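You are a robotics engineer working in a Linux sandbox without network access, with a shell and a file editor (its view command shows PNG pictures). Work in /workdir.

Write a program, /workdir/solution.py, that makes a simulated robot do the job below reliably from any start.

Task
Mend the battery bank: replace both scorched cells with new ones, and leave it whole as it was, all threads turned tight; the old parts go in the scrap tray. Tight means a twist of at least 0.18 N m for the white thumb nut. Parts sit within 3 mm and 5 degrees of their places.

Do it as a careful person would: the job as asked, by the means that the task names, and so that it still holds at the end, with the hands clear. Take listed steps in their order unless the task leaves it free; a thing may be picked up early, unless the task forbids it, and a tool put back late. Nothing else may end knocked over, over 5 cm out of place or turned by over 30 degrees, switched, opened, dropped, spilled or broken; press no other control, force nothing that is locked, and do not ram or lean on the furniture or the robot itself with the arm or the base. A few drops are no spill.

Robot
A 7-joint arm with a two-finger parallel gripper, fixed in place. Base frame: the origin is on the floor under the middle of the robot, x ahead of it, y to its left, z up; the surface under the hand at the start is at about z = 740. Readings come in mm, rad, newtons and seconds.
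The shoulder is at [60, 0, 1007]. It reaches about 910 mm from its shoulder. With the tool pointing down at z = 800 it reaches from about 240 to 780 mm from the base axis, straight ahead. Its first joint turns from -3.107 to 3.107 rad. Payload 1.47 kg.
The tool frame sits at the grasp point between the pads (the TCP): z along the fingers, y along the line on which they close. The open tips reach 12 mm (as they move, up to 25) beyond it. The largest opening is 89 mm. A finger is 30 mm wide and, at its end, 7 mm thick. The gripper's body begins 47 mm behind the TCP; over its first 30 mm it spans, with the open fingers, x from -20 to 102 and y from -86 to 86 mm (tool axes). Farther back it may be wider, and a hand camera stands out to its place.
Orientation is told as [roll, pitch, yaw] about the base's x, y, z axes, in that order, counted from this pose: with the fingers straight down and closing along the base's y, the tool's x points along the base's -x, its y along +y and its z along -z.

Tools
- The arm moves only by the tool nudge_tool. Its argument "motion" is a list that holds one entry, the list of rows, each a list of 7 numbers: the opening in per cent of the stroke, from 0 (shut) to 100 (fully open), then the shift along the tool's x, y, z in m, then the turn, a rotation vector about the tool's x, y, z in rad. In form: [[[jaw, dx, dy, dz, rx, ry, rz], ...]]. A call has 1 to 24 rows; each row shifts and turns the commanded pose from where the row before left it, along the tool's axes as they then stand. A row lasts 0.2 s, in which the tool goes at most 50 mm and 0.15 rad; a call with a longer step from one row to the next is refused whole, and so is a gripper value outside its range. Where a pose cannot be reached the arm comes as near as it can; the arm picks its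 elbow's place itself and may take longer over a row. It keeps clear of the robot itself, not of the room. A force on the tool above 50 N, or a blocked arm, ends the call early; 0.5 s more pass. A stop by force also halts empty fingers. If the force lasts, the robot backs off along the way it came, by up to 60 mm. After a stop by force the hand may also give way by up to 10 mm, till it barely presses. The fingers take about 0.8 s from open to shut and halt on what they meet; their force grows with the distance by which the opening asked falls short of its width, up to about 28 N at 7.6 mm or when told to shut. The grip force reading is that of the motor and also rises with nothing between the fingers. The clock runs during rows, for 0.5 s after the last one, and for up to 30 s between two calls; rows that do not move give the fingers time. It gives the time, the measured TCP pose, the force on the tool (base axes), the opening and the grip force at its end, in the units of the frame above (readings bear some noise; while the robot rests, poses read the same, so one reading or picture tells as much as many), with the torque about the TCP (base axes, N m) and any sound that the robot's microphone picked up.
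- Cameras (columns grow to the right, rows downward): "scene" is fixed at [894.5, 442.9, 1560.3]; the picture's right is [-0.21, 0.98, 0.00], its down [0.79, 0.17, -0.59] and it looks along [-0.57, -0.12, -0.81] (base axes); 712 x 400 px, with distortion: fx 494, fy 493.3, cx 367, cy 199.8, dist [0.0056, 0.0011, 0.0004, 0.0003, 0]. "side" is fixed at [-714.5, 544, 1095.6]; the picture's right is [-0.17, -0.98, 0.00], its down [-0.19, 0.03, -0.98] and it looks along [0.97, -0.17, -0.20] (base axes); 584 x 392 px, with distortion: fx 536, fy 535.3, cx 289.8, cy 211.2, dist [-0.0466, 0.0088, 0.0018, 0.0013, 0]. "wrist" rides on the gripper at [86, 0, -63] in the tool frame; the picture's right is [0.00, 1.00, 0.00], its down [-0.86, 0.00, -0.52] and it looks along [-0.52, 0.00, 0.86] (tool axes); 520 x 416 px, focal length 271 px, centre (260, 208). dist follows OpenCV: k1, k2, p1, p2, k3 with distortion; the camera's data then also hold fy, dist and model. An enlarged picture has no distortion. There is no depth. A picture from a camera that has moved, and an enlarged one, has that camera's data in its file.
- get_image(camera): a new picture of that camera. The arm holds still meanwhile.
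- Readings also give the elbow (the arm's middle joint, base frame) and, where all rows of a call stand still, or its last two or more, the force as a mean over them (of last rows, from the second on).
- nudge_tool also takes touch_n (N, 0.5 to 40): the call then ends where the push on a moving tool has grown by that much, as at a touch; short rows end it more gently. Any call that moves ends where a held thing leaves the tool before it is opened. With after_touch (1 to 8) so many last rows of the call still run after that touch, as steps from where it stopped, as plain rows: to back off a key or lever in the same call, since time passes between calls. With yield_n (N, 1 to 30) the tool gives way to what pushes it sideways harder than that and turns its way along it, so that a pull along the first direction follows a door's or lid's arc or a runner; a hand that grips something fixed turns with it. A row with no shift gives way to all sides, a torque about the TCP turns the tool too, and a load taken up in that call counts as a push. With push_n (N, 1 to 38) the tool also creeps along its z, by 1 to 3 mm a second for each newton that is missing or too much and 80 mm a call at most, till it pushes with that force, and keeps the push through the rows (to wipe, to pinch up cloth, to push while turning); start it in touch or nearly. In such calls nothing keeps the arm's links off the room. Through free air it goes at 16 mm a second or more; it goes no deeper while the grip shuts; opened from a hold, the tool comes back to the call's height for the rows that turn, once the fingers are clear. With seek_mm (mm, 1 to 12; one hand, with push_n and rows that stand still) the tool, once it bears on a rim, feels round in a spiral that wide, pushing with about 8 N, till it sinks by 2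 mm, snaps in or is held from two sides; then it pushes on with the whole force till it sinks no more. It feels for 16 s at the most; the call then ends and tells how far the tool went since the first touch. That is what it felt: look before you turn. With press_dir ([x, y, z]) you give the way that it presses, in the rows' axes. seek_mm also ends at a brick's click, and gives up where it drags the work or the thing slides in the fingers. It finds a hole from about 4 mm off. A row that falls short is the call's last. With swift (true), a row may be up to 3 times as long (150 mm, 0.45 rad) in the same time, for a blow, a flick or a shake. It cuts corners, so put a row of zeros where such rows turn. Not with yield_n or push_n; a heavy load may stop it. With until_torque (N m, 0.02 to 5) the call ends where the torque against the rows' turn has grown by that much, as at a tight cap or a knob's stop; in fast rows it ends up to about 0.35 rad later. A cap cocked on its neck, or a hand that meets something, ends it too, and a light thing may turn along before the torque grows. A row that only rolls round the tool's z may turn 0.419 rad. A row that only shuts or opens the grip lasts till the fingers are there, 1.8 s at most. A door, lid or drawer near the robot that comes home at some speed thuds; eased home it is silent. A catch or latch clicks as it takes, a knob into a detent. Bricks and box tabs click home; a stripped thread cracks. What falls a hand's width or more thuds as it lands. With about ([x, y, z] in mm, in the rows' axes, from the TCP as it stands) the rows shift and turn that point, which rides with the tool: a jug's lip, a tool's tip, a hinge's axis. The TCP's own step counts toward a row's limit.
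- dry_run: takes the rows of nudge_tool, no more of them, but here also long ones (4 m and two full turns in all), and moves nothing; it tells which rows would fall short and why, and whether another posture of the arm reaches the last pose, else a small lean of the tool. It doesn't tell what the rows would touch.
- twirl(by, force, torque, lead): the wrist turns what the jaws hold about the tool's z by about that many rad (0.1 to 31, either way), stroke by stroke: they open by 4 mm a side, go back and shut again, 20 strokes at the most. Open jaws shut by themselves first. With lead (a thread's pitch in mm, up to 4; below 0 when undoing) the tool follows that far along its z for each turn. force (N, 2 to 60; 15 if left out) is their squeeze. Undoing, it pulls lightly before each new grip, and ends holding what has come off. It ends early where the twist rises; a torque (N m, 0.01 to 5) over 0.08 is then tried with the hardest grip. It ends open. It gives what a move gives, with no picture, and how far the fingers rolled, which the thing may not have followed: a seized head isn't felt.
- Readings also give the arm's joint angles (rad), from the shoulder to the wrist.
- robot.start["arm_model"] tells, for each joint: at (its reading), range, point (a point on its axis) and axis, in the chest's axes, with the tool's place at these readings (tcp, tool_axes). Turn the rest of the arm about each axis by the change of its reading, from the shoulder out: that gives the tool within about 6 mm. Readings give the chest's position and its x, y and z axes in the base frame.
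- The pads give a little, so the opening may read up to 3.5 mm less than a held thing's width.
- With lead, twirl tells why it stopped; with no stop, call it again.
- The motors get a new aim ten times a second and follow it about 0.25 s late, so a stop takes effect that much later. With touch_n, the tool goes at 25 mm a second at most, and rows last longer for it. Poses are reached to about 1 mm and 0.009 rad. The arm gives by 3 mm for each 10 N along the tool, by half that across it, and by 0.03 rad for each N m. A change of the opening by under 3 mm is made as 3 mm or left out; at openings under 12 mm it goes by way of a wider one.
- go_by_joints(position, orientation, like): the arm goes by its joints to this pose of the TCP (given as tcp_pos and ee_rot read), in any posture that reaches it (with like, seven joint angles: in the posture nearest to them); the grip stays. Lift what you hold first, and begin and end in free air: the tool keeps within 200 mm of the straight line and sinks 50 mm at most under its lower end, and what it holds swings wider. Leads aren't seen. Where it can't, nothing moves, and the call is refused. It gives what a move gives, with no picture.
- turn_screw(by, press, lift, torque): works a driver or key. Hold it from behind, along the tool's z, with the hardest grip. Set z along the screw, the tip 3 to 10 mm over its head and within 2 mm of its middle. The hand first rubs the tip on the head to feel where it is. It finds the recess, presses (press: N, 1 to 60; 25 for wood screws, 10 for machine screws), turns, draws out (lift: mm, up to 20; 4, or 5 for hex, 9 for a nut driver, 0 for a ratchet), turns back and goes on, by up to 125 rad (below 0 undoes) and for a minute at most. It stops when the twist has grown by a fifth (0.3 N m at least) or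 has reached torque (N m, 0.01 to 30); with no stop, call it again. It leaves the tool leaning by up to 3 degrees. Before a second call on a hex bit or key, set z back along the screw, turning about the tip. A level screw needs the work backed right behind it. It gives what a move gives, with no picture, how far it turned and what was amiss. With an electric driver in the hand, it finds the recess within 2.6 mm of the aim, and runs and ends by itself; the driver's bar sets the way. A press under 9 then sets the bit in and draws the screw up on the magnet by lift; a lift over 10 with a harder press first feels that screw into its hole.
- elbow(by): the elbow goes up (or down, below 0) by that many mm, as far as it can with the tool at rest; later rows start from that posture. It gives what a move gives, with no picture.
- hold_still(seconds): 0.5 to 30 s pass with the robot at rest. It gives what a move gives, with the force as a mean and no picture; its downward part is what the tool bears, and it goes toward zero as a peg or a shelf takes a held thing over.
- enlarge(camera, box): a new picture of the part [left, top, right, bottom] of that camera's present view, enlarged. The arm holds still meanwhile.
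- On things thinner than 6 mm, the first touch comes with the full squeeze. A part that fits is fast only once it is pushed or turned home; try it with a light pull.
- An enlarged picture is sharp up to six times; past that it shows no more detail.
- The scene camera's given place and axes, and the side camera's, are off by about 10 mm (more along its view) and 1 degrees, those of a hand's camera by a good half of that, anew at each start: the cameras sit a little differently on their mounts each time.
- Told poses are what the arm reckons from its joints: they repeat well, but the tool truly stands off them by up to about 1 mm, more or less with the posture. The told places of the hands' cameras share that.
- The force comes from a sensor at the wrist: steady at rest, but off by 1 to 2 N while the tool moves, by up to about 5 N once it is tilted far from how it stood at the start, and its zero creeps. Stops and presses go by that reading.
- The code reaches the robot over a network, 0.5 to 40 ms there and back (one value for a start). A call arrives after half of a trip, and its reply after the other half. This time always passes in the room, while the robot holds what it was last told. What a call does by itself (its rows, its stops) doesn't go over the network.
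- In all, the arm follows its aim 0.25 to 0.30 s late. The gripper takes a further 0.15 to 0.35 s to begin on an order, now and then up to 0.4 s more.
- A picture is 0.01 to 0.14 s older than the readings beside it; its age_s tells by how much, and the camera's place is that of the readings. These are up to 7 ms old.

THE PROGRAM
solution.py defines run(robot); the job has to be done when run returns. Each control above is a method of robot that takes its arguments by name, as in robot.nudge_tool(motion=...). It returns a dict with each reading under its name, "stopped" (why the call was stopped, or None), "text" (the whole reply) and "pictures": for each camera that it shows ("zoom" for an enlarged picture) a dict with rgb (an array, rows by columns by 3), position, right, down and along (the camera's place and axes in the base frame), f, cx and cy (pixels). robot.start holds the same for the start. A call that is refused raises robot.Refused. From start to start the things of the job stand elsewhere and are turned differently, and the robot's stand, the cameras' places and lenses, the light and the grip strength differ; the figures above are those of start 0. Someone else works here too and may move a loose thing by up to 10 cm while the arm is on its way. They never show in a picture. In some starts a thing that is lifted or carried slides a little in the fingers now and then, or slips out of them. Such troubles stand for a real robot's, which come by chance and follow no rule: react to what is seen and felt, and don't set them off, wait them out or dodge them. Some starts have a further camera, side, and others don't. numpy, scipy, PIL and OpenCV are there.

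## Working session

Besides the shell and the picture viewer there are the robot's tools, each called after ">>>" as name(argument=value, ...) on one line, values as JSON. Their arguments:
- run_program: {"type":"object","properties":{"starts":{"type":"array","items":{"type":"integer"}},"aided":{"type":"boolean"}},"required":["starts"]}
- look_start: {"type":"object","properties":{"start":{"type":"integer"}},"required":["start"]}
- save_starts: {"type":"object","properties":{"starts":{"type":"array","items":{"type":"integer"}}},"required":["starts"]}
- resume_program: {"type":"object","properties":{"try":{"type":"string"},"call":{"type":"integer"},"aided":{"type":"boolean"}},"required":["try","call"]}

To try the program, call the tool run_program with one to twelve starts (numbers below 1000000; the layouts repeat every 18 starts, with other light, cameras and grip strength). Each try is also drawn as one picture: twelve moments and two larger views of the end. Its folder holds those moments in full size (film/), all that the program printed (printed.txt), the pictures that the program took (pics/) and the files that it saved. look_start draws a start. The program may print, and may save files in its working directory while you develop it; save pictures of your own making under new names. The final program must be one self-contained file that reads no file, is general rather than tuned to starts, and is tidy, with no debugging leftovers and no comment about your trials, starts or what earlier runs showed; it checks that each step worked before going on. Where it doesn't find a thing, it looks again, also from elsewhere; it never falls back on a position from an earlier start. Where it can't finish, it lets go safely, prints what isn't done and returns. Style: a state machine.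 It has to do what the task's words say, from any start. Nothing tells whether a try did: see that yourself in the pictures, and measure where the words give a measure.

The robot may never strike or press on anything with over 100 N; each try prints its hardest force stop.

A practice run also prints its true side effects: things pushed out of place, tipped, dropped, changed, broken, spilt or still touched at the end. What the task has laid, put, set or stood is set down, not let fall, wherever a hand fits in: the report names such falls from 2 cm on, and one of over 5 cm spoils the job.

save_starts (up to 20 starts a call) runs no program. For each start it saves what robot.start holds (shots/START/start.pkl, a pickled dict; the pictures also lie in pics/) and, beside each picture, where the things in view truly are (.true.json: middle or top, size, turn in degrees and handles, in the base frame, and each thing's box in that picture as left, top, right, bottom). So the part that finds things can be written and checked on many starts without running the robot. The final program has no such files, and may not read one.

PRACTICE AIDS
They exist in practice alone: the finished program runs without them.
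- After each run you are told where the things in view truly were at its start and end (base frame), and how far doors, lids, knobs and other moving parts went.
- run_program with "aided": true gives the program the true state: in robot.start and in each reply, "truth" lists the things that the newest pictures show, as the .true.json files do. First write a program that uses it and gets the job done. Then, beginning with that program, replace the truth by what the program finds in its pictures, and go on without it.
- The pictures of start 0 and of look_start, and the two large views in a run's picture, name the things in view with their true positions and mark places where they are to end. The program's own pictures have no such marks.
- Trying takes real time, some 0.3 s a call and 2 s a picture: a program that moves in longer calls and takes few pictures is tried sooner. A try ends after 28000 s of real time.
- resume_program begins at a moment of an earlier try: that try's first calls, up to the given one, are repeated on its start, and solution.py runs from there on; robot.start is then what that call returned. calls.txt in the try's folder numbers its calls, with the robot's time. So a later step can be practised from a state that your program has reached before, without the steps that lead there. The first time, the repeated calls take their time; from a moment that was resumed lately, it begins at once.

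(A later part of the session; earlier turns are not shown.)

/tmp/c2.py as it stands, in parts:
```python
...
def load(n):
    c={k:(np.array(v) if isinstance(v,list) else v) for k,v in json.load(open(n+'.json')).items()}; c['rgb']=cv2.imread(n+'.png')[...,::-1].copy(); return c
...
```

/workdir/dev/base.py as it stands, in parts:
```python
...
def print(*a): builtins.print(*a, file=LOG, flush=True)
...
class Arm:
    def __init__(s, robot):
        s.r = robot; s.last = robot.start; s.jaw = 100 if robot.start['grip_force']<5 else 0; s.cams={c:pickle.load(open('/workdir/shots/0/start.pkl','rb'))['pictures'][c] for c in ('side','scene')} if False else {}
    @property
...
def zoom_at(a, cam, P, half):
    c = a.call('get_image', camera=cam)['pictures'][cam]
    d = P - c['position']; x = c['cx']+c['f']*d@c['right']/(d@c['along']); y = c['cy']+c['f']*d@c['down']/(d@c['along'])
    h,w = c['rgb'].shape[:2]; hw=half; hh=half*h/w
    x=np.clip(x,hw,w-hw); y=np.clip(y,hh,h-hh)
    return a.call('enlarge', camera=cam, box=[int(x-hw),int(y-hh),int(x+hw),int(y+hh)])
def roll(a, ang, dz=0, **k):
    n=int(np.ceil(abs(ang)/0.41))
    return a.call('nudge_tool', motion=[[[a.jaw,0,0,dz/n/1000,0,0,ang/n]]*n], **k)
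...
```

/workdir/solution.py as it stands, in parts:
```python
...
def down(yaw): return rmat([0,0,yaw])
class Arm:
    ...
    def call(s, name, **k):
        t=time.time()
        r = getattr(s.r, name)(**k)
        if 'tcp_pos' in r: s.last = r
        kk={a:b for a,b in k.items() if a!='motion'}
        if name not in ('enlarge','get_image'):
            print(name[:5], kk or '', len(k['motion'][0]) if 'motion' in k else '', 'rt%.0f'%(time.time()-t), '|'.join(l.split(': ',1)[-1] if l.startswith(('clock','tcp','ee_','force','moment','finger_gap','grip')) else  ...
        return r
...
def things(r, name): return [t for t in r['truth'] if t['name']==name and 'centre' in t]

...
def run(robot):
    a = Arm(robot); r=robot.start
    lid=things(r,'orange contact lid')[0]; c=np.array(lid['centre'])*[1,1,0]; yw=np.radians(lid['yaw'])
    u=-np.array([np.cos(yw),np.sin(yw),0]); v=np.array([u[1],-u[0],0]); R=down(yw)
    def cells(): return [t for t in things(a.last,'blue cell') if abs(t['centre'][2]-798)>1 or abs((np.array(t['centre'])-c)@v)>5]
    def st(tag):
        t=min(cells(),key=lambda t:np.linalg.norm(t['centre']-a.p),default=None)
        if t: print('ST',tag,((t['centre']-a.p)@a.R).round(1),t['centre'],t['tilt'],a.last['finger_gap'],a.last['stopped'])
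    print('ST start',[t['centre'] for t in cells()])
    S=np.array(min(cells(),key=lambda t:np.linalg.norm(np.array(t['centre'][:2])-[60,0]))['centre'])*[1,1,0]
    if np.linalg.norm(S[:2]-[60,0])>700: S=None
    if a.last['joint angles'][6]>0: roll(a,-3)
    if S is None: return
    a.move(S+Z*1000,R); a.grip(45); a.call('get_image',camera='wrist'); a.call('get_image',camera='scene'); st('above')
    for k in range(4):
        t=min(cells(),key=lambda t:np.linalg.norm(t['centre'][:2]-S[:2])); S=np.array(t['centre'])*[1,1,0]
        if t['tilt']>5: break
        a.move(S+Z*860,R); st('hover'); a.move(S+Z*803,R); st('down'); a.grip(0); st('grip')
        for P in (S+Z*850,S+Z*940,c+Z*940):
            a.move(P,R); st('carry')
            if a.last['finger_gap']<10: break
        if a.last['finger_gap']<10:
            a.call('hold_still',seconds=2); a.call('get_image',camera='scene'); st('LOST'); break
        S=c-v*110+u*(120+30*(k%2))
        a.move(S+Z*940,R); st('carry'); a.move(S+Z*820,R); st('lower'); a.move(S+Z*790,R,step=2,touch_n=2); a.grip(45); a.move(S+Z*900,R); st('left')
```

View /tmp/m.png

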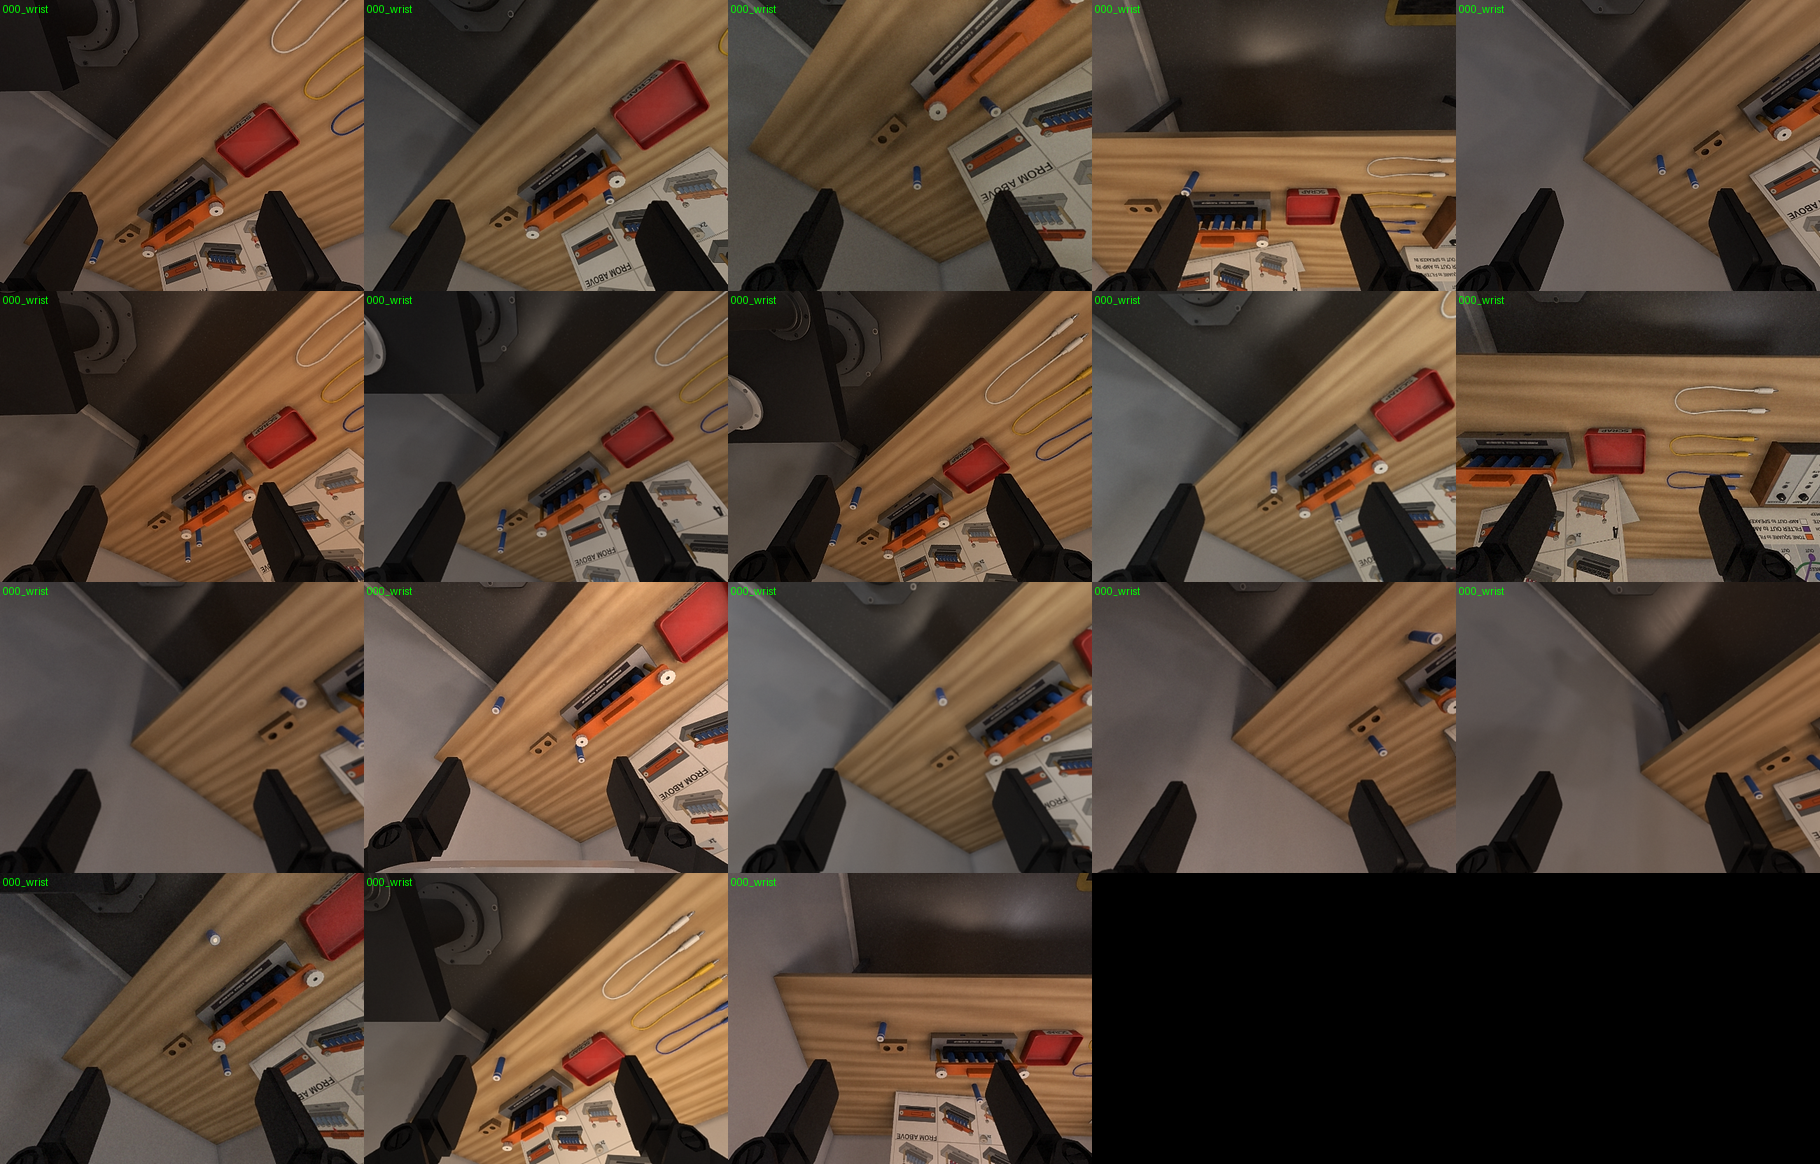

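```bash
mkdir -p /workdir/dev && cd /workdir/dev && cat > p1_vision.py <<'E'
"""Mend the battery bank: swap its scorched cells for new ones and close it up again.

Lengths are in mm and angles in rad. A pose is a 4 x 4 matrix in the base frame. The bank's own
frame has x along the row of cells (to the right as the robot sees it), y away from the robot
and its origin on the table.
"""
from functools import cached_property

import cv2
import numpy as np
from scipy.ndimage import map_coordinates
from scipy.optimize import least_squares
from scipy.spatial.transform import Rotation

# ---------------------------------------------------------------------------------- geometry

UP = np.array([0.0, 0.0, 1.0])
FINGERS_DOWN = np.diag([-1.0, 1.0, -1.0])


def frame(position=(0, 0, 0), axes=np.eye(3)):
    pose = np.eye(4)
    pose[:3, :3], pose[:3, 3] = axes, position
    return pose


def turn(vector):
    return Rotation.from_rotvec(vector).as_matrix()


def turn_vector(axes):
    return Rotation.from_matrix(axes).as_rotvec()


def level(position, yaw):
    return frame(position, turn(UP * yaw))


def shifted(pose, shift):
    return frame(pose[:3, 3] + shift, pose[:3, :3])


def place(pose, points):
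    return np.asarray(points, float) @ pose[:3, :3].T + pose[:3, 3]


def inverse(pose):
    return np.linalg.inv(pose)


def unit(vector):
    return vector / max(np.linalg.norm(vector), 1e-9)


def wrap(angle):
    return (angle + np.pi) % (2 * np.pi) - np.pi


def heading(vector):
    return np.arctan2(vector[1], vector[0])


def tilt(pose):
    return np.arccos(np.clip(pose[2, 2], -1, 1))


def swing(start, end):
    """The shortest turn that takes one direction to another, as a rotation vector."""
    axis = np.cross(start, end)
    return unit(axis) * np.arctan2(np.linalg.norm(axis), start @ end)


def apart(a, b):
    """Horizontal distance of two poses."""
    return np.linalg.norm(a[:2, 3] - b[:2, 3])


# ------------------------------------------------------------------------------------ shapes

ORANGE, RED, BLUE, GREY, PALE, DARK = range(6)


class Part:
    """A convex piece of a thing: an upright prism with rounded corners.

    `colour` tells how it stands out from its background. A part with no height is a mark on a
    top face. Parts that are not `solid` are only looked at.
    """

    def __init__(self, half_x, half_y, low, high, colour=None, corner=0.5, x=0, y=0, solid=True):
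        self.colour, self.flat, self.solid = colour, high == low, solid and high > low
        self.middle = np.array([x, y, (low + high) / 2])
        self.half = np.array([half_x, half_y, (high - low) / 2])
        angles = (np.arange(32) + 0.5) * np.pi / 16
        rays = np.column_stack([np.cos(angles), np.sin(angles)])
        ring = np.sign(rays) * (self.half[:2] - corner) + corner * rays + (x, y)
        self.corners = np.vstack([np.c_[ring, np.full(32, z)] for z in (low, high)])


def rod(radius, low, high, colour=None, **where):
    return Part(radius, radius, low, high, colour, corner=radius, **where)


SLOTS = (-65, -39, -13, 13, 39, 65)
STUDS = (-98, 98)
SOCKET_FLOOR, SOCKET_RIM, LID_SEAT, NUT_SEAT, STUD_TIP = 26, 46, 91, 99, 110
CELL_HEIGHT, LID_HEIGHT, NUT_HEIGHT, TRAY_FLOOR = 65, 26, 15, 4

BANK = [Part(114.5, 41.8, 0, SOCKET_FLOOR, GREY, corner=3),
        Part(82, 15, SOCKET_FLOOR, SOCKET_RIM, DARK, corner=3),
        *[rod(6, SOCKET_FLOOR, LID_SEAT, x=x) for x in STUDS],
        *[rod(3, LID_SEAT, STUD_TIP, x=x) for x in STUDS]]
LID = [Part(111, 18, 0, 8, ORANGE, corner=6), Part(35, 7, 8, LID_HEIGHT, ORANGE, corner=2)]
NUT = [rod(12.7, 4, NUT_HEIGHT, PALE), rod(7, 0, 4), rod(3.3, NUT_HEIGHT, NUT_HEIGHT, DARK)]
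CELL_CAP = [rod(8.1, 64.5, 64.5, PALE), rod(3.4, CELL_HEIGHT, CELL_HEIGHT, DARK)]
NEW_CELL = [rod(9, 0, CELL_HEIGHT, BLUE), *CELL_CAP]
OLD_CELL = [rod(9, 0, CELL_HEIGHT, DARK), *CELL_CAP]
TRAY = [Part(65, 55, 0, 30, RED, corner=9, solid=False), Part(65, 55, 0, TRAY_FLOOR),
        *[Part(2, 55, 0, 30, x=x) for x in (-63, 63)],
        *[Part(65, 2, 0, 30, y=y) for y in (-53, 53)]]


def fingertip(gap):
    """How far the fingertips reach beyond the TCP at this opening."""
    return np.interp(gap, [0, 18, 26, 36, 53, 89], [24.4, 25.4, 25.5, 24.4, 22.3, 12.4])


def finger_shape(gap):
    tip = fingertip(gap)
    return [Part(15.5, thick / 2, low, high, y=side * (gap + thick) / 2)
            for side in (-1, 1) for thick, low, high in ((9, tip - 15, tip), (15, -22, tip - 15))]


def hand_shape(gap):
    return [*finger_shape(gap),
            *[Part(10, 14, -36, -20, y=side * (gap / 2 + 14)) for side in (-1, 1)],
            Part(10, min(gap / 2 + 50, 88), -82, -36), Part(25, 51, -82, -47),
            Part(48, 51, -182, -82, x=-10), Part(44, 15, -150, -66, x=64)]


class Boxes:
    """Oriented boxes round the solid parts of some things, for tests of room and of sight."""

    def __init__(self, placed_shapes):
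        parts = [(pose, part) for shape, pose in placed_shapes for part in shape if part.solid]
        self.middles = np.array([place(pose, p.middle) for pose, p in parts]).reshape(-1, 3)
        self.axes = np.array([pose[:3, :3] for pose, _ in parts]).reshape(-1, 3, 3)
        self.halves = np.array([p.half for _, p in parts]).reshape(-1, 3)

    def distance(self, other, poses=(np.eye(4),)):
        """The least distance to the other boxes while these are taken through the poses."""
        poses = np.asarray(poses)
        axes = np.einsum('pij,njk->pnik', poses[:, :3, :3], self.axes)
        middles = np.einsum('pij,nj->pni', poses[:, :3, :3], self.middles) + poses[:, None, :3, 3]
        cosines = np.abs(axes.swapaxes(2, 3)[:, :, None] @ other.axes)
        offsets = other.middles - middles[:, :, None]
        own = (np.abs(np.einsum('pnij,pnmi->pnmj', axes, offsets)) - self.halves[:, None]
               - np.einsum('pnmij,mj->pnmi', cosines, other.halves))
        theirs = (np.abs(np.einsum('mij,pnmi->pnmj', other.axes, offsets)) - other.halves
                  - np.einsum('pnmij,ni->pnmj', cosines, self.halves))
        return np.maximum(own.max(-1), theirs.max(-1)).min(initial=np.inf)

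    def hide(self, points, eye):
        """Which of the points lie behind a box, as seen from the eye."""
        starts = np.einsum('mij,nmi->nmj', self.axes, points[:, None] - self.middles)
        rays = np.einsum('mij,ni->nmj', self.axes, eye - points)
        rays[np.abs(rays) < 1e-9] = 1e-9
        halves = np.maximum(self.halves - 0.6, 0.1)
        a, b = (-halves - starts) / rays, (halves - starts) / rays
        enter, leave = np.minimum(a, b).max(-1), np.maximum(a, b).min(-1)
        return ((enter < leave) & (leave > 0.01) & (enter < 1)).any(1)


# ------------------------------------------------------------------------------------ vision

WOOD_HUE = np.array([0.31, 0.42])


def ramp(values, zero, one):
    return np.clip((values - zero) / (one - zero), 0, 1)


class Camera:
    """What has been learnt about a camera: its true place on its mount, and its colour cast."""

    def __init__(self):
        self.mount = np.zeros(6)
        self.cast = np.zeros(2)
        self.wood_light = np.log(100.0)


class View:
    """One picture, with the means to go between its pixels and the base frame."""

    def __init__(self, picture, camera, fingers=()):
        self.camera, self.fingers = camera, list(fingers)
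        self.rgb = np.asarray(picture['rgb'])
        self.size = np.array(self.rgb.shape[1::-1])
        self.focal = float(picture['f'])
        self.centre = np.array([picture['cx'], picture['cy']]) - 0.5
        axes = np.column_stack([picture[name] for name in ('right', 'down', 'along')])
        self.told = frame(picture['position'], turn(turn_vector(axes)))

    @property
    def pose(self):
        return self.told @ frame(self.camera.mount[:3], turn(self.camera.mount[3:]))

    def pixels(self, points):
        pose = self.pose
        local = (points - pose[:3, 3]) @ pose[:3, :3]
        return self.centre + self.focal * local[..., :2] / np.maximum(local[..., 2:], 1.0)

    def points(self, pixels, height):
        """Where the rays through these pixels meet the level plane at this height."""
        pose, flat = self.pose, (np.asarray(pixels) - self.centre) / self.focal
        rays = np.concatenate([flat, np.ones_like(flat[..., :1])], -1) @ pose[:3, :3].T
        return pose[:3, 3] + rays * (height - pose[2, 3]) / np.minimum(rays[..., 2:], -1e-3)

    def scale(self, point):
        """Pixels per mm at this point."""
        pose = self.pose
        return self.focal / max((point - pose[:3, 3]) @ pose[:3, 2], 20.0)

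    def shows(self, pixels, border=2):
        return ((pixels >= border) & (pixels <= self.size - 1 - border)).all(-1)

    @cached_property
    def logs(self):
        return np.log(cv2.GaussianBlur(self.rgb.astype(np.float32), (0, 0), 0.8) + 4)

    @cached_property
    def maps(self):
        """One map per colour name, rising by about 1 from a background into that colour."""
        red, green, blue = np.moveaxis(self.logs, -1, 0)
        redness, yellowness = red - green - self.camera.cast[0], green - blue - self.camera.cast[1]
        warmth = redness + yellowness
        palest = np.minimum(np.minimum(red - 0.12, green), blue + 0.14) - self.camera.wood_light
        return np.stack([ramp(redness, 0.45, 0.7) * ramp(yellowness, 0.45, 0.7),
                         ramp(redness, 0.55, 0.95) * ramp(yellowness, 0.65, 0.45),
                         ramp(warmth, 0.15, -0.45),
                         ramp(warmth, 0.68, 0.34),
                         palest / 0.4,
                         (self.camera.wood_light - green) / 0.4]).astype(np.float32)

    def sample(self, colours, pixels):
        layers = np.broadcast_to(colours, pixels.shape[:-1])
        return map_coordinates(self.maps, [layers, pixels[..., 1], pixels[..., 0]],
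                               order=1, mode='nearest')

    def blobs(self, mask, height, least, most):
        """Patches of the mask, laid on a level plane, whose area there is within the limits.

        Each comes as a level pose with its x along the patch's longer side.
        """
        count, labels, stats, _ = cv2.connectedComponentsWithStats(mask.astype(np.uint8))
        for label in np.flatnonzero(stats[:, cv2.CC_STAT_AREA] >= 8):
            if label:
                points = self.points(np.argwhere(labels == label)[:, ::-1], height)[:, :2]
                middle, (length, width), angle = cv2.minAreaRect(points.astype(np.float32))
                if least <= length * width <= most:
                    yield level([*middle, height], np.radians(angle + 90 * (width > length)))


class Outline:
    """Points on the edges that a shape shows in a view, each with its outward direction there."""

    def __init__(self, view, shape, pose, others):
        eye = view.pose[:3, 3]
        self.view, self.scale = view, view.scale(place(pose, shape[0].middle))
        pieces, self.length = [], 0.0
        for part in shape:
            faces_away = part.flat and unit(eye - place(pose, part.middle)) @ pose[:3, 2] < 0.15
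            if part.colour is None or faces_away:
                continue
            points, normals, step = self.trace(part, pose)
            rest = [other for other in shape if other is not part and not part.flat]
            blockers = Boxes([(rest, pose), *others, *view.fingers])
            world = place(pose, points)
            seen = view.shows(view.pixels(world)) & ~blockers.hide(world, eye)
            pieces.append(np.c_[points, normals, np.tile([part.colour, step], (len(points), 1))][seen])
            self.length += step * len(points)
        table = np.vstack(pieces)
        self.points, self.normals = table[:, :3], table[:, 3:5]
        self.colours, self.weights = table[:, 5], table[:, 6]

    def trace(self, part, pose):
        corners = self.view.pixels(place(pose, part.corners))
        hull = cv2.convexHull(corners.astype(np.float32), returnPoints=False).ravel()
        sides = corners[np.roll(hull, -1)] - corners[hull]
        lengths = np.maximum(np.linalg.norm(sides, axis=1), 1e-6)
        ends = np.cumsum(lengths)
        count = int(np.clip(ends[-1] / self.scale / 2.5, 16, 110))
        along = (np.arange(count) + 0.5) * ends[-1] / count
        side = np.searchsorted(ends, along)
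        share = (1 - (ends[side] - along) / lengths[side])[:, None]
        points = (1 - share) * part.corners[hull][side] + share * part.corners[np.roll(hull, -1)][side]
        normals = sides[side][:, ::-1] * (1, -1) / lengths[side][:, None]
        return points, normals, min(ends[-1] / self.scale / count, 2.5)

    def contrast(self, pixels, width):
        """How well the colours inside and outside fit an edge at each pixel, from -1 to 1."""
        offset = self.normals * max(width * self.scale, 1.4)
        step = (self.view.sample(self.colours, pixels - offset)
                - self.view.sample(self.colours, pixels + offset))
        return np.clip(step, -1, 1) * self.view.shows(pixels, 0)

    def nearest_edges(self, pixels, reach):
        """For each pixel: how many mm outward the true edge lies, and how clear it is."""
        span, width = max(reach * self.scale, 2.5), max(0.35 * self.scale, 1.2)
        offsets = np.linspace(-span, span, 25)
        line = pixels + offsets[:, None, None] * self.normals
        steps = (self.view.sample(self.colours, line - width * self.normals)
                 - self.view.sample(self.colours, line + width * self.normals))
        favoured = np.maximum(steps, 1e-6) * np.exp(-0.5 * (offsets[:, None] / span) ** 2)
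        near_peak = np.abs(offsets[:, None] - offsets[favoured.argmax(0)]) <= 1.5 * width
        weights = np.maximum(steps, 1e-6) ** 3 * near_peak
        found = (weights * offsets[:, None]).sum(0) / weights.sum(0)
        return found / self.scale, np.clip((steps * near_peak).max(0), 0, 1)


def match(views, shape, guess, spread, others=(), pivot=None):
    """Fit a shape's outline to the pictures, starting from a guess of its pose.

    `spread` tells how far the guess may be off: three shifts along and three turns about the
    axes of `pivot` (by default the base's axes at the thing's middle). `others` are placed
    shapes that may hide it. Returns the pose and the fit's quality, from 0 to 1.
    """
    pivot = frame(place(guess, shape[0].middle)) if pivot is None else pivot
    spread, relative = np.asarray(spread, float), inverse(pivot) @ guess

    def poses(changes):
        moves = np.tile(np.eye(4), (len(changes), 1, 1))
        moves[:, :3, :3], moves[:, :3, 3] = turn(changes[:, 3:] * spread[3:]), changes[:, :3] * spread[:3]
        return pivot @ moves @ relative

    def outlines(change):
        every = [Outline(view, shape, poses(change[None])[0], others) for view in views]
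        return [outline for outline in every if len(outline.points) >= 8]

    def pixels(outline, changes):
        moved = poses(changes)
        return outline.view.pixels(outline.points @ moved[:, :3, :3].swapaxes(1, 2) + moved[:, None, :3, 3])

    change, random = np.zeros(6), np.random.default_rng(0)
    for count, scatter, width in ((1200, 1.0, 2.2), (400, 0.3, 1.5)):
        trials = change + np.vstack([np.zeros(6), random.normal(0, scatter, (count, 6))]) * (spread > 0)
        edges = outlines(change)
        if not edges:
            return guess, 0.0
        scores = (sum(o.contrast(pixels(o, trials), width) @ o.weights for o in edges)
                  / sum(o.weights.sum() for o in edges))
        change = trials[np.argmax(scores - 0.01 * (trials ** 2).sum(1))]
    for reach in (2.5, 1.8, 1.2, 0.9, 0.9):
        matrix, vector = np.eye(6), -change
        for outline in outlines(change):
            spots = pixels(outline, change + np.vstack([np.zeros(6), 0.01 * np.eye(6)]))
            slopes = ((spots[1:] - spots[0]) * outline.normals).sum(-1) / (0.01 * outline.scale)
            errors, clarity = outline.nearest_edges(spots[0], reach)
            noise = max(0.4 * reach, 0.7 / outline.scale)
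            weights = outline.weights / 8 * clarity ** 2 / (noise ** 2 + errors ** 2)
            matrix, vector = matrix + (slopes * weights) @ slopes.T, vector + slopes @ (weights * errors)
        change = change + np.linalg.solve(matrix, vector)
    edges = outlines(change)
    found = sum(o.contrast(pixels(o, change[None])[0], 0.9) @ o.weights for o in edges)
    expected = sum(max(o.weights.sum(), 0.3 * o.length) for o in edges)
    return poses(change[None])[0], max(found / expected, 0.0) if edges else 0.0
E
cat > vt.py <<'E'
exec(open('/workdir/dev/p1_vision.py').read())
import pickle,json,glob,time
def truth(i):
    th={}
    for f in glob.glob(f'/workdir/shots/{i}/pics/*.true.json'):
        for t in json.load(open(f))['things']:
            c=t.get('centre') or t.get('top')
            if c: th[(t['name'],tuple(c))]=t
    return list(th.values())
def tool_of(r): return frame(r['tcp_pos'],Rotation.from_euler('xyz',r['ee_rot']).as_matrix()@FINGERS_DOWN)
def draw(view,items,sc=1):
    im=cv2.resize(view.rgb,None,fx=sc,fy=sc,interpolation=cv2.INTER_CUBIC)
    for shape,pose,*oth in items:
        o=Outline(view,shape,pose,oth[0] if oth else ())
        if not len(o.points): continue
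        px=view.pixels(place(pose,o.points)); c=o.contrast(px,0.9)
        for p,k in zip(px,c): cv2.circle(im,tuple(np.round((p+.5)*sc-.5).astype(int)),1,(0,255,0) if k>.4 else (255,0,255),-1)
    return im
def save(ims,cols,f='/tmp/m.png'):
    h=max(i.shape[0] for i in ims); w=max(i.shape[1] for i in ims)
    M=np.zeros((h*((len(ims)+cols-1)//cols),w*cols,3),'u1')
    for k,i in enumerate(ims): M[k//cols*h:k//cols*h+i.shape[0],k%cols*w:k%cols*w+i.shape[1]]=i
    cv2.imwrite(f,M[...,::-1])
def loadpic(f):
    d=json.load(open(f+'.json')); d=d.get('camera',d); d['rgb']=cv2.imread(f+'.png')[...,::-1].copy(); return d
E
cat > t1.py <<'E'
exec(open('/workdir/dev/vt.py').read())
for i in range(18):
    s=pickle.load(open(f'/workdir/shots/{i}/start.pkl','rb')); T=truth(i); lid=[t for t in T if 'lid' in t['name']][0]
    out=[]
    t0=time.time()
    for c in ('scene','wrist'):
        v=View(s['pictures'][c],Camera(),[(finger_shape(88),tool_of(s))] if c=='wrist' else [])
        res=[]
        for b in v.blobs(v.maps[ORANGE]>.5,839,2000,30000):
            p,q=match([v],LID,shifted(b,-8*UP),[12,12,10,0,0,.05])
            res.append((round(q,2),(p[:3,3]-[*lid['centre'][:2],831]).round().astype(int).tolist(),round(np.degrees(wrap(2*(heading(p[:3,0])-np.radians(lid['yaw'])))/2))))
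        out.append(sorted(res,reverse=True)[:3])
    print(i,'dist' in s['pictures']['wrist'],s['pictures']['wrist']['f'],np.round(s['pictures']['scene'].get('dist',[0])[0],2),str(out).replace('np.float64',''),round(time.time()-t0,1))
E
python3 t1.py; cat ../runs/006_start0/pics/211_zoom.json; ls ../runs/006_start0/pics | head -50 | tr '\n' ' '
```

```text
0 False 271.1 0.01 [[((0.47), [28, 9, 1], -1), ((0.17), [-261, 411, 1], -88)], [((0.59), [2, 0, 3], 0), ((0.2), [170, 1, -11], -10), ((0.13), [163, 118, -1], -50)]] 0.3
1 False 271.1 0.01 [[((0.44), [-17, 11, -2], 0)], [((0.52), [9, 8, -2], 0), ((0.22), [144, 65, 1], 0)]] 0.1
2 False 271.1 0.01 [[((0.51), [27, -4, 2], 1)], [((0.42), [2, 6, -1], 0), ((0.21), [375, 255, -3], -46)]] 0.1
3 False 271.1 0.01 [[((0.58), [15, -25, -3], -1)], [((0.42), [18, 15, -12], 1), ((0.27), [205, -103, -4], 18), ((0.18), [239, 18, 0], -31)]] 0.2
4 False 271.1 0.01 [[((0.57), [5, 0, -11], -1)], [((0.27), [29, -51, -3], 0)]] 0.1
5 False 271.1 0.01 [[((0.55), [-7, -4, -2], -1)], [((0.57), [5, 3, 1], 1)]] 0.1
6 False 271.1 0.01 [[((0.49), [9, 11, 4], 4), ((0.19), [66, 69, -12], -7)], [((0.48), [9, -2, -12], 1)]] 0.1
7 False 271.1 0.01 [[((0.6), [14, 1, -3], 0)], [((0.61), [3, 7, 0], 1), ((0.21), [177, 10, -4], -1), ((0.14), [145, 115, -14], -52)]] 0.2
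8 False 271.1 0.01 [[((0.56), [15, 5, 0], -1)], [((0.52), [11, 17, -11], 0)]] 0.1
9 False 271.1 0.01 [[], [((0.58), [4, -11, -12], -1)]] 0.1
10 False 271.1 0.01 [[((0.51), [-14, -15, -2], -1)], []] 0.1
11 False 271.1 0.01 [[((0.41), [-42, 3, -6], 0)], [((0.54), [-1, -3, -15], 0)]] 0.1
12 False 271.1 0.01 [[((0.3), [0, -16, -2], -1)], [((0.45), [5, 19, -12], 0)]] 0.1
13 False 271.1 0.01 [[((0.39), [-39, 15, -2], -1)], []] 0.1
14 False 271.1 0.01 [[((0.49), [26, 17, 4], 0)], []] 0.1
15 False 271.1 0.01 [[((0.46), [2, -23, -5], -1)], [((0.49), [5, 6, -7], 0)]] 0.1
16 False 271.1 0.01 [[((0.49), [3, 4, 4], -1)], [((0.38), [-13, 2, -5], 2)]] 0.1
17 False 271.1 0.01 [[((0.53), [-9, 31, 4], -1)], [((0.36), [2, -16, -4], 1)]] 0.1
{"position": [333.9, 512.7, 983.1], "right": [0.7079, 0.7063, 0.0009], "down": [0.6034, -0.6054, 0.5191], "along": [0.3671, -0.367, -0.8548], "f": 704.9, "cx": 260.0, "cy": 228.8, "age_s": 0.094}190_wrist.json 190_wrist.png 194_wrist.json 194_wrist.png 195_zoom.json 195_zoom.png 198_wrist.json 198_wrist.png 199_zoom.json 199_zoom.png 200_side.json 200_side.png 201_zoom.json 201_zoom.png 208_wrist.json 208_wrist.png 210_wrist.json 210_wrist.png 211_zoom.json 211_zoom.png 214_wrist.json 214_wrist.png 215_zoom.json 215_zoom.png 218_wrist.json 218_wrist.png 219_zoom.json 219_zoom.png 220_side.json 220_side.png 221_zoom.json 221_zoom.png 229_wrist.json 229_wrist.png 230_zoom.json 230_zoom.png 
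```

```bash
cd /workdir/dev && sed -i 's/Part(35, 7, 8, LID_HEIGHT, ORANGE, corner=2)/Part(35, 7, 8, LID_HEIGHT, corner=2)/' p1_vision.py && cat > p2_arm.py <<'E'


# --------------------------------------------------------------------------------------- arm

STROKE_WIDTH = 89.0
ROW_TURN, ROW_ROLL, ROWS_PER_CALL = 0.14, 0.4, 24
MOST_ROLL, WRIST_REACH = 2.25, 643.0


class Trouble(Exception):
    """A step did not work out; the job looks round again before it goes on."""


def tool_pose(position, yaw, lean=0.0):
    """Fingers down at this yaw, then leant about their closing line (above 0: camera on top)."""
    return frame(position, turn(UP * yaw) @ FINGERS_DOWN @ turn([0, lean, 0]))


def yaw_and_lean(pose):
    lean = swing(-UP, pose[:3, 2])
    return heading((turn(-lean) @ pose[:3, :3] @ FINGERS_DOWN)[:, 0]), lean


class Arm:
    """Moves the tool and keeps count of the pose that it has been told to hold."""

    def __init__(self, robot):
        self.robot, self.jaw = robot, 100.0
        start = robot.start
        self.shoulder = (np.array(start['chest position'])
                         + np.array(start['arm_model']['point'][1]) @ np.array(start['chest axes']))
        self.read(start)
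        self.aim = self.pose

    def read(self, reply):
        self.pose = frame(reply['tcp_pos'],
                          Rotation.from_euler('xyz', reply['ee_rot']).as_matrix() @ FINGERS_DOWN)
        self.gap, self.last_joint = reply['finger_gap'], reply['joint angles'][6]
        self.force = np.array(reply.get('mean force', reply['force']), float)

    # What the arm can do

    def bearing(self, pose):
        return heading(pose[:3, 3] - self.shoulder)

    def roll_at(self, pose):
        """About the angle that the last joint has at this pose."""
        roll = wrap(self.bearing(pose) - yaw_and_lean(pose)[0] - np.pi)
        return roll + 2 * np.pi * np.sign(self.last_joint) * (abs(roll) > 2.6 and roll * self.last_joint < 0)

    def wrist_frame(self, pose):
        """The tool's frame, rolled so that its x points along the wrist housing to the robot."""
        along, inward = pose[:3, 2], self.shoulder - place(pose, [0, 0, -247])
        inward = unit(inward - along * (inward @ along))
        return frame(pose[:3, 3], np.column_stack([inward, np.cross(along, inward), along]))

    def reaches(self, pose):
        stretch = np.linalg.norm(place(self.wrist_frame(pose), [76, 0, -247]) - self.shoulder)
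        return 260 < stretch < WRIST_REACH and abs(self.roll_at(pose)) < MOST_ROLL

    def line(self, start, end, step):
        """Poses along a straight move, turning the way that the last joint allows."""
        (yaw, lean), end_lean = yaw_and_lean(start), yaw_and_lean(end)[1]
        more_yaw = wrap(self.bearing(end) - self.bearing(start)) - self.roll_at(end) + self.roll_at(start)
        shift = end[:3, 3] - start[:3, 3]
        count = int(max(np.linalg.norm(shift) / step,
                        np.hypot(more_yaw, np.linalg.norm(end_lean - lean)) * 1.05 / ROW_TURN)) + 1
        return [frame(start[:3, 3] + share * shift, turn(lean + share * (end_lean - lean))
                      @ turn(UP * (yaw + share * more_yaw)) @ FINGERS_DOWN)
                for share in np.arange(1, count + 1) / count]

    # Moving

    def send(self, rows, **options):
        """Run rows; returns why they were stopped, or None."""
        reply = self.robot.nudge_tool(motion=[np.asarray(rows, float).tolist()], **options)
        self.read(reply)
        return reply['stopped']

    def follow(self, poses, **options):
        for first in range(0, len(poses), ROWS_PER_CALL):
            rows = []
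            for pose in poses[first:first + ROWS_PER_CALL]:
                step, self.aim = inverse(self.aim) @ pose, pose
                rows.append([self.jaw, *step[:3, 3] / 1000, *turn_vector(step[:3, :3])])
            stopped = self.send(rows, **options)
            if stopped:
                self.aim = self.pose
                return stopped
        return None

    def miss(self, pose):
        """How far the tool is off a pose: the shift, and the turn at a lever of 100 mm."""
        error = inverse(pose) @ self.pose
        return max(np.linalg.norm(error[:3, 3]), 100 * np.linalg.norm(turn_vector(error[:3, :3])))

    def move(self, goal, step=35.0, within=2.0):
        """A straight move through free air."""
        for _ in range(3):
            stopped = self.follow(self.line(self.aim, goal, step))
            if stopped:
                raise Trouble(f'a move was stopped: {stopped}')
            miss, error = self.miss(goal), inverse(self.aim) @ self.pose
            trust = 1.0 if miss > 1.5 else 0.4
            self.aim = self.aim @ frame(trust * error[:3, 3], turn(trust * turn_vector(error[:3, :3])))
            if miss <= within:
                return
        if miss > 5:
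            raise Trouble('the arm did not get to where it was sent')

    def feel(self, shift, force=3.0):
        """A slow straight move that ends at a touch. Returns whether it touched."""
        start, way = self.aim, unit(np.asarray(shift, float))
        touched = self.follow(self.line(start, shifted(start, shift), 4.0), touch_n=force)
        if touched:
            self.aim = shifted(start, way * ((self.pose[:3, 3] - start[:3, 3]) @ way))
        return bool(touched)

    def seek(self, radius, force=8.0):
        """Feel round on a rim until the held thing sinks in."""
        self.send([[self.jaw, 0, 0, 0, 0, 0, 0]] * 3, push_n=force, seek_mm=radius)
        self.aim = self.pose

    def roll(self, angle, advance=0.0, step=ROW_ROLL, **options):
        """Roll about the tool's z (above 0 tightens). Returns whether it was stopped."""
        count = int(abs(angle) / step) + 1
        return bool(self.follow([self.aim @ level(UP * advance * share, angle * share)
                                 for share in np.arange(1, count + 1) / count], **options))

    def roll_to(self, angle):
        if self.roll(angle - self.roll_at(self.aim)):
            raise Trouble('the hand met something while it rolled')

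    def open(self, gap):
        self.jaw = min(100 * gap / STROKE_WIDTH, 100.0)
        self.rest(1)

    def close(self):
        self.jaw = 0.0
        self.rest(1)

    def rest(self, rows=2):
        self.send([[self.jaw, 0, 0, 0, 0, 0, 0]] * rows)
E
cat > p3_job.py <<'E'


# ------------------------------------------------------------------------------------- bench

TABLE_GUESS = 740.0
GOOD_FIT = 0.45
SLIDE_ROOM = 20.0
FINGER_ROOM = 14.0
TIP_CLEARANCE, GRIP_DEPTH = 2.5, 40.0
HALF_LEAN = np.pi / 4
WRIST_HOUSING = [Part(84, 47, -290, -182, x=38)]


class Thing:
    """A thing of the job. Its pose is kept relative to what carries it; None means unknown."""

    def __init__(self, name, shape, width=0.0):
        self.name, self.shape, self.width = name, shape, width
        self.carrier = self.local = self.last_pose = None
        self.tight = False

    @property
    def pose(self):
        return self.local if self.carrier is None else self.carrier.pose @ self.local

    @property
    def corners(self):
        return place(self.pose, np.vstack([part.corners for part in self.shape]))

    def put(self, pose, carrier=None):
        self.carrier, self.last_pose = carrier, pose
        self.local = pose if carrier is None else inverse(carrier.pose) @ pose

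    def lose(self):
        if self.local is not None:
            self.last_pose = self.pose
        self.carrier = self.local = None


class Bench:
    """What is known of the things on the bench, and the looking that keeps it up to date."""

    def __init__(self, robot):
        self.robot, self.arm, self.camera = robot, Arm(robot), Camera()
        self.first_view = View(robot.start['pictures']['wrist'], self.camera,
                               [(finger_shape(self.arm.gap), self.arm.pose)])
        self.first_pose = self.arm.pose
        self.table = TABLE_GUESS
        self.bank, self.tray = Thing('battery bank', BANK), Thing('scrap tray', TRAY)
        self.lid = Thing('lid', LID, 14)
        self.nuts = [Thing('thumb nut', NUT, 25.5) for _ in STUDS]
        self.spares = [Thing('new cell', NEW_CELL, 18) for _ in range(2)]
        self.scorched = [Thing('scorched cell', OLD_CELL, 18) for _ in range(2)]
        self.sound = [Thing('sound cell', NEW_CELL, 18) for _ in SLOTS[2:]]
        self.parts = [self.lid, *self.nuts, *self.spares, *self.scorched, *self.sound]
        self.overviews = []

    @property
    def held(self):
        return next((thing for thing in self.parts if thing.carrier is self.arm), None)

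    @property
    def yaw(self):
        return heading(self.bank.pose[:3, 0])

    def at(self, x, y, z):
        """A point given in the bank's frame."""
        return place(self.bank.pose, [x, y, z])

    def in_bank_frame(self, pose):
        return (inverse(self.bank.pose) @ pose)[:3, 3]

    def placed(self, *left_out):
        return [(thing.shape, thing.pose) for thing in (self.bank, self.tray, *self.parts)
                if thing.local is not None and thing not in left_out]

    def seats(self, thing):
        """The poses that this kind of part can have in the bank."""
        if thing is self.lid:
            spots = [(0, LID_SEAT)]
        elif thing in self.nuts:
            spots = [(x, NUT_SEAT) for x in STUDS]
        else:
            spots = [(x, SOCKET_FLOOR) for x in SLOTS]
        return [self.bank.pose @ frame((x, 0, z)) for x, z in spots]

    def free_seats(self, thing):
        kin = [other for other in self.parts if other is not thing and other.carrier is self.bank
               and other.width == thing.width]
        return [seat for seat in self.seats(thing) if all(apart(seat, o.pose) > 8 for o in kin)]

    def settle(self, thing, pose):
        """Note where a part lies, and whether that is in the bank, in the tray or loose."""
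        if any(apart(seat, pose) < 3 and -3 < pose[2, 3] - seat[2, 3] < (8 if thing in self.nuts else 3)
               for seat in self.free_seats(thing)) and tilt(pose) < 0.12:
            return thing.put(pose, self.bank)
        if self.tray.local is not None:
            middle = place(inverse(self.tray.pose) @ pose, thing.shape[0].middle)
            if (np.abs(middle - TRAY[0].middle) < TRAY[0].half + (-6, -6, 12)).all():
                return thing.put(pose, self.tray)
        return thing.put(pose)

    # Room to move

    def surroundings(self, *poses):
        """The table, the leaflet leaning behind the bank and the wall at the bench's end.

        Leaflet and wall are taken to begin just beyond the farthest thing or given pose.
        """
        spots = np.array([self.in_bank_frame(pose) for pose in
                          (*poses, *(t.pose for t in self.parts if t.carrier is None and t.local is not None))]
                         + [[330, 85, 0]])
        right, back = spots[:, 0].max() + 64, spots[:, 1].max() + 28
        return [([Part(2000, 2000, -50, 0)], self.bank.pose),
                ([Part(900, 50, 0, 310, y=50)], self.bank.pose @ frame((0, back, 0), turn([-0.44, 0, 0]))),
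                ([Part(50, 900, 0, 900, x=right + 50)], self.bank.pose)]

    def obstacles(self, *left_out, near=()):
        return Boxes(self.placed(self.held, *left_out) + self.surroundings(*near))

    def room(self, poses, obstacles, gap=None, load=()):
        """The least clearance of the hand, and of a load given in its frame, over these poses."""
        hand = Boxes([(hand_shape(self.arm.gap if gap is None else gap), np.eye(4)), *load])
        housing = Boxes([(WRIST_HOUSING, np.eye(4))])
        return min(hand.distance(obstacles, poses),
                   housing.distance(obstacles, [self.arm.wrist_frame(pose) for pose in poses]))

    def leg(self, start, end, obstacles, floor):
        """Waypoints from one pose to another: up, over as low as the room allows, and down."""
        held = self.held
        for height in np.arange(max(min(start[2, 3], end[2, 3]), floor), self.table + 400, 6.0):
            a, b = (shifted(pose, UP * max(height - pose[2, 3], 0)) for pose in (start, end))
            poses = [a, *self.arm.line(a, b, 12.0)]
            if not (self.arm.reaches(b) or b[2, 3] == end[2, 3]):
                return None
            if held is None:
                clear = self.room(poses, obstacles) > 10
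            else:
                lowered = [shifted(pose, -UP * SLIDE_ROOM) @ held.local for pose in poses]
                clear = (self.room(poses, obstacles, load=[(held.shape, held.local)]) > 6
                         and Boxes([(held.shape, np.eye(4))]).distance(obstacles, lowered) > 4)
            if clear:
                return [a, b, end]
        return None

    def route(self, goal):
        """Waypoints to the goal. A load goes round the bank's front if that keeps it lower."""
        start, obstacles = self.arm.aim, self.obstacles(near=[goal])
        ways = [[start, goal]]
        if self.held is None:
            floor = self.table + CELL_HEIGHT + 45
        else:
            floor = self.table + 50 + start[2, 3] - self.held.corners[:, 2].min()
            fronts = [frame(self.at(self.in_bank_frame(pose)[0], -72, floor - self.table), pose[:3, :3])
                      for pose in (start, goal)]
            ways += [[start, *vias, goal] for vias in (fronts[:1], fronts[1:], fronts)]
        best, least = None, np.inf
        for way in ways:
            legs = [self.leg(a, b, obstacles, floor) for a, b in zip(way, way[1:])]
            if all(legs):
                cost = sum(apart(a, b) * (a[2, 3] + b[2, 3] - 2 * floor + 40) + 1500 for a, b, _ in legs)
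                if cost < least:
                    best, least = [pose for a, b, _ in legs for pose in (a, b)] + [goal], cost
        if best is None:
            raise Trouble('there is no free way for the hand')
        return best

    def travel(self, goal, within=2.0):
        """Take the hand to the goal, clear of everything, and see that its load stays in it."""
        waypoints = self.route(goal)
        for pose in waypoints:
            if self.arm.miss(pose) > 2 or pose is waypoints[-1]:
                self.arm.move(pose, 35.0 if self.held is None else 22.0, within if pose is goal else 3.0)
                self.check_grip()

    def check_grip(self):
        if self.held is not None and self.arm.gap < self.held.width - 5:
            raise Trouble(f'the {self.held.name} slipped out of the fingers')

    def drawn_in(self, pose):
        """The pose, brought as far toward the robot as the arm needs to reach it."""
        inward = unit((self.arm.shoulder - pose[:3, 3]) * (1, 1, 0))
        return next((p for p in (shifted(pose, inward * d) for d in range(0, 250, 10))
                     if self.arm.reaches(p)), pose)

    # Looking

    def look(self, points=None):
        """A picture from the wrist, enlarged round the points if any are given."""
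        fingers = [(finger_shape(self.arm.gap), self.arm.pose)]
        if points is not None:
            size = self.first_view.size
            pixels = self.first_view.pixels(place(self.first_pose @ inverse(self.arm.pose), points))
            low, high = np.clip(pixels.min(0), 0, size), np.clip(pixels.max(0), 0, size)
            half = size / 2 * np.clip(((high - low) / size).max(), 0.17, 1)
            middle = np.clip((low + high) / 2, half, size - half)
            if half[0] < 0.45 * size[0]:
                box = [int(round(edge)) for edge in (*(middle - half), *(middle + half))]
                reply = self.robot.enlarge(camera='wrist', box=box)
                return View(reply['pictures']['zoom'], self.camera, fingers)
        return View(self.robot.get_image(camera='wrist')['pictures']['wrist'], self.camera, fingers)

    def look_at(self, thing, margin):
        offsets = margin * np.vstack([np.eye(3), -np.eye(3)])
        return self.look((thing.corners[:, None] + offsets).reshape(-1, 3))

    def overhead(self, point, yaw):
        """The tool pose at which the wrist camera looks straight down on a point from high up."""
        axes = tool_pose((0, 0, 0), yaw - np.pi / 2, 0.54)
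        eye = (axes @ inverse(self.first_pose) @ self.first_view.told)[:3, 3]
        return self.drawn_in(shifted(axes, np.array([*point[:2], self.table + 410]) - eye))

    def bank_shape(self):
        """The bank with the marks of what is mounted on it."""
        if self.lid.carrier is self.bank:
            return [*BANK, Part(111, 18, LID_SEAT, NUT_SEAT, ORANGE, corner=6, solid=False)]
        cells = [t for t in self.parts if t.carrier is self.bank and t not in self.nuts]
        top = SOCKET_FLOOR + CELL_HEIGHT - 0.5
        return [*BANK, *(rod(8.1, top, top, PALE, x=min(SLOTS, key=lambda x: abs(x - cell.local[0, 3])))
                         for cell in cells)]

    def fit(self, thing, views, guess, spread, pivot=None):
        """Match a thing to pictures, with all else that is known as possibly hiding it."""
        shape = self.bank_shape() if thing is self.bank else thing.shape
        riders = [part for part in self.parts if part.carrier is thing]
        others = self.placed(thing, *riders) + [(part.shape, guess @ part.local) for part in riders]
        return match(views, shape, guess, spread, others, pivot)

    def refine(self, thing, leeway=4.0):
        """Look closely at a thing that lies at rest. Returns how far it was off its noted place."""
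        known = thing.pose
        yaw_leeway = leeway / 150 if thing in (self.bank, self.tray, self.lid) else 0.15 * (tilt(known) > 0.3)
        pose, quality = self.fit(thing, [self.look_at(thing, 2.5 * leeway)], known,
                                 [leeway, leeway, 0.3, 0, 0, yaw_leeway])
        if quality < GOOD_FIT:
            raise Trouble(f'the {thing.name} is not where it was')
        thing.put(shifted(pose, UP * (known[2, 3] - pose[2, 3]) * (thing is self.bank)), thing.carrier)
        return apart(pose, known)

    def refine_held(self):
        """See how the load sits in the fingers; it may have slid down or tipped between them."""
        thing, tool = self.held, self.arm.pose
        view = self.look_at(thing, 18)
        pivot = level(place(tool, [0, 0, 15]), heading(tool[:3, 1]) - np.pi / 2)
        for spread in ([0.5, 0.2, 7, 0.003, 0.015, 0.003], [4, 0.2, 14, 0.003, 0.3, 0.003]):
            pose, quality = self.fit(thing, [view], thing.pose, spread, pivot)
            if quality > GOOD_FIT:
                return thing.put(pose, self.arm)
        raise Trouble(f'the {thing.name} cannot be made out in the fingers')

    def is_bare(self, points):
        """Whether the overviews show bare table at all of these points."""
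        bare = np.zeros(len(points), bool)
        for view in self.overviews:
            pixels = view.pixels(points)
            wood = (view.sample(GREY, pixels) < 0.5) & (view.sample(DARK, pixels) < 1.3)
            wood &= view.sample(RED, pixels) + view.sample(ORANGE, pixels) < 0.5
            bare |= wood & view.shows(pixels)
        return bare.all()

    def guesses(self, thing, view):
        """Poses at which a patch of the picture might be the thing."""
        maps, table = view.maps, self.table
        if thing is self.bank:
            mask = cv2.morphologyEx((np.maximum(maps[GREY], maps[ORANGE]) > 0.5).astype(np.uint8),
                                    cv2.MORPH_OPEN, np.ones((15, 15)))
            return [self.facing_robot(shifted(blob, -UP * 35)) for blob in view.blobs(mask, table + 35, 12e3, 45e3)]
        if thing is self.tray:
            return [shifted(blob, -UP * 20) @ level((0, 0, 0), yaw)
                    for blob in view.blobs(maps[RED] > 0.5, table + 20, 7e3, 35e3) for yaw in (0, np.pi / 2)]
        if thing is self.lid:
            return [shifted(blob, -UP * 8) for height in (0, LID_SEAT, STUD_TIP)
                    for blob in view.blobs(maps[ORANGE] > 0.5, table + height + 8, 4e3, 16e3)]
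        if thing in self.nuts:
            mask, areas = (maps[PALE] > 1.1) & (maps[GREY] > 0.5), (200, 1300)
            postures = [(0, 0, 9.5), (np.pi, 0, 5.5), *((np.pi / 2, a, 12.7) for a in np.arange(8) * np.pi / 4)]
        else:
            mask = maps[BLUE] > 0.5 if thing.shape is NEW_CELL else maps[DARK] > 1.5
            areas, postures = (150, 3500), [(0, 0, 32.5), (np.pi / 2, 0, 9), (np.pi / 2, np.pi, 9)]
        return [blob @ frame(axes=turn(UP * yaw) @ turn([0, tip, 0])) @ frame(-thing.shape[0].middle)
                for tip, yaw, height in postures for blob in view.blobs(mask, table + height, *areas)]

    def facing_robot(self, pose):
        """A level pose, turned round if need be so that its y points away from the robot."""
        away = pose[:3, 1] @ (pose[:3, 3] - self.arm.shoulder) > 0
        return pose if away else pose @ level((0, 0, 0), np.pi)

    def find(self, thing, views):
        """Find a thing in overviews: where it was last, or else anywhere. Returns whether it did."""
        thing.lose()
        big = thing in (self.bank, self.tray, self.lid)
        rounds = [[] if thing.last_pose is None else [thing.last_pose],
                  (guess for view in views for guess in self.guesses(thing, view))]
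        for guesses in rounds:
            best, best_quality = None, GOOD_FIT
            for guess in guesses:
                if not big and self.is_taken(thing, guess):
                    continue
                spread = [9, 9, 0, 0, 0, 0.07] if big else [6, 6, 1, 0, 0, 0.15 * (tilt(guess) > 0.3)]
                pose, quality = self.fit(thing, views, guess, spread)
                if quality > best_quality and (big or not self.is_taken(thing, pose)):
                    best, best_quality = pose, quality
            if best is not None:
                self.settle(thing, best) if thing in self.parts else thing.put(best)
                return True
        return False

    def is_taken(self, thing, pose):
        """Whether the thing, at this pose, would be inside another one or off the bench."""
        x, y, _ = self.in_bank_frame(pose)
        body = Boxes([(thing.shape[:1], pose)])
        return abs(x) > 520 or abs(y) > 330 or body.distance(Boxes(self.placed(thing))) < -7

    def survey(self):
        """Look over the bench until the bank, the tray and every loose part are found."""
        loose = [thing for thing in (self.lid, *self.nuts, *self.spares, *self.scorched)
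                 if thing.carrier is not self.bank and (thing.last_pose is not None or thing in self.spares)]
        missing, self.overviews = loose, []
        for x, y in ((-130, 10), (190, 10), (30, 110), (30, -90), (-280, -40), (290, 110), (290, -80)):
            self.travel(self.overhead(self.at(x, y, 0), self.yaw))
            self.overviews.append(self.look())
            if len(self.overviews) < 2:
                continue
            missing = [thing for thing in (self.bank, self.tray) if not self.find_carrier(thing)]
            for thing in loose:
                thing.lose()
            missing += [thing for thing in loose if not self.find(thing, self.overviews)]
            if not missing:
                return
        raise Trouble('not found: ' + ', '.join(thing.name for thing in missing))

    def find_carrier(self, thing):
        """As `find`, for a thing on which others may ride; if it fails, the old pose stands."""
        known = thing.local
        for guesses in ([] if known is None else [known],
                        (guess for view in self.overviews for guess in self.guesses(thing, view))):
            fits = [self.fit(thing, self.overviews, guess, [9, 9, 0, 0, 0, 0.07]) for guess in guesses]
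            pose, quality = max(fits, key=lambda fit: fit[1], default=(None, 0))
            if quality > GOOD_FIT:
                thing.put(pose)
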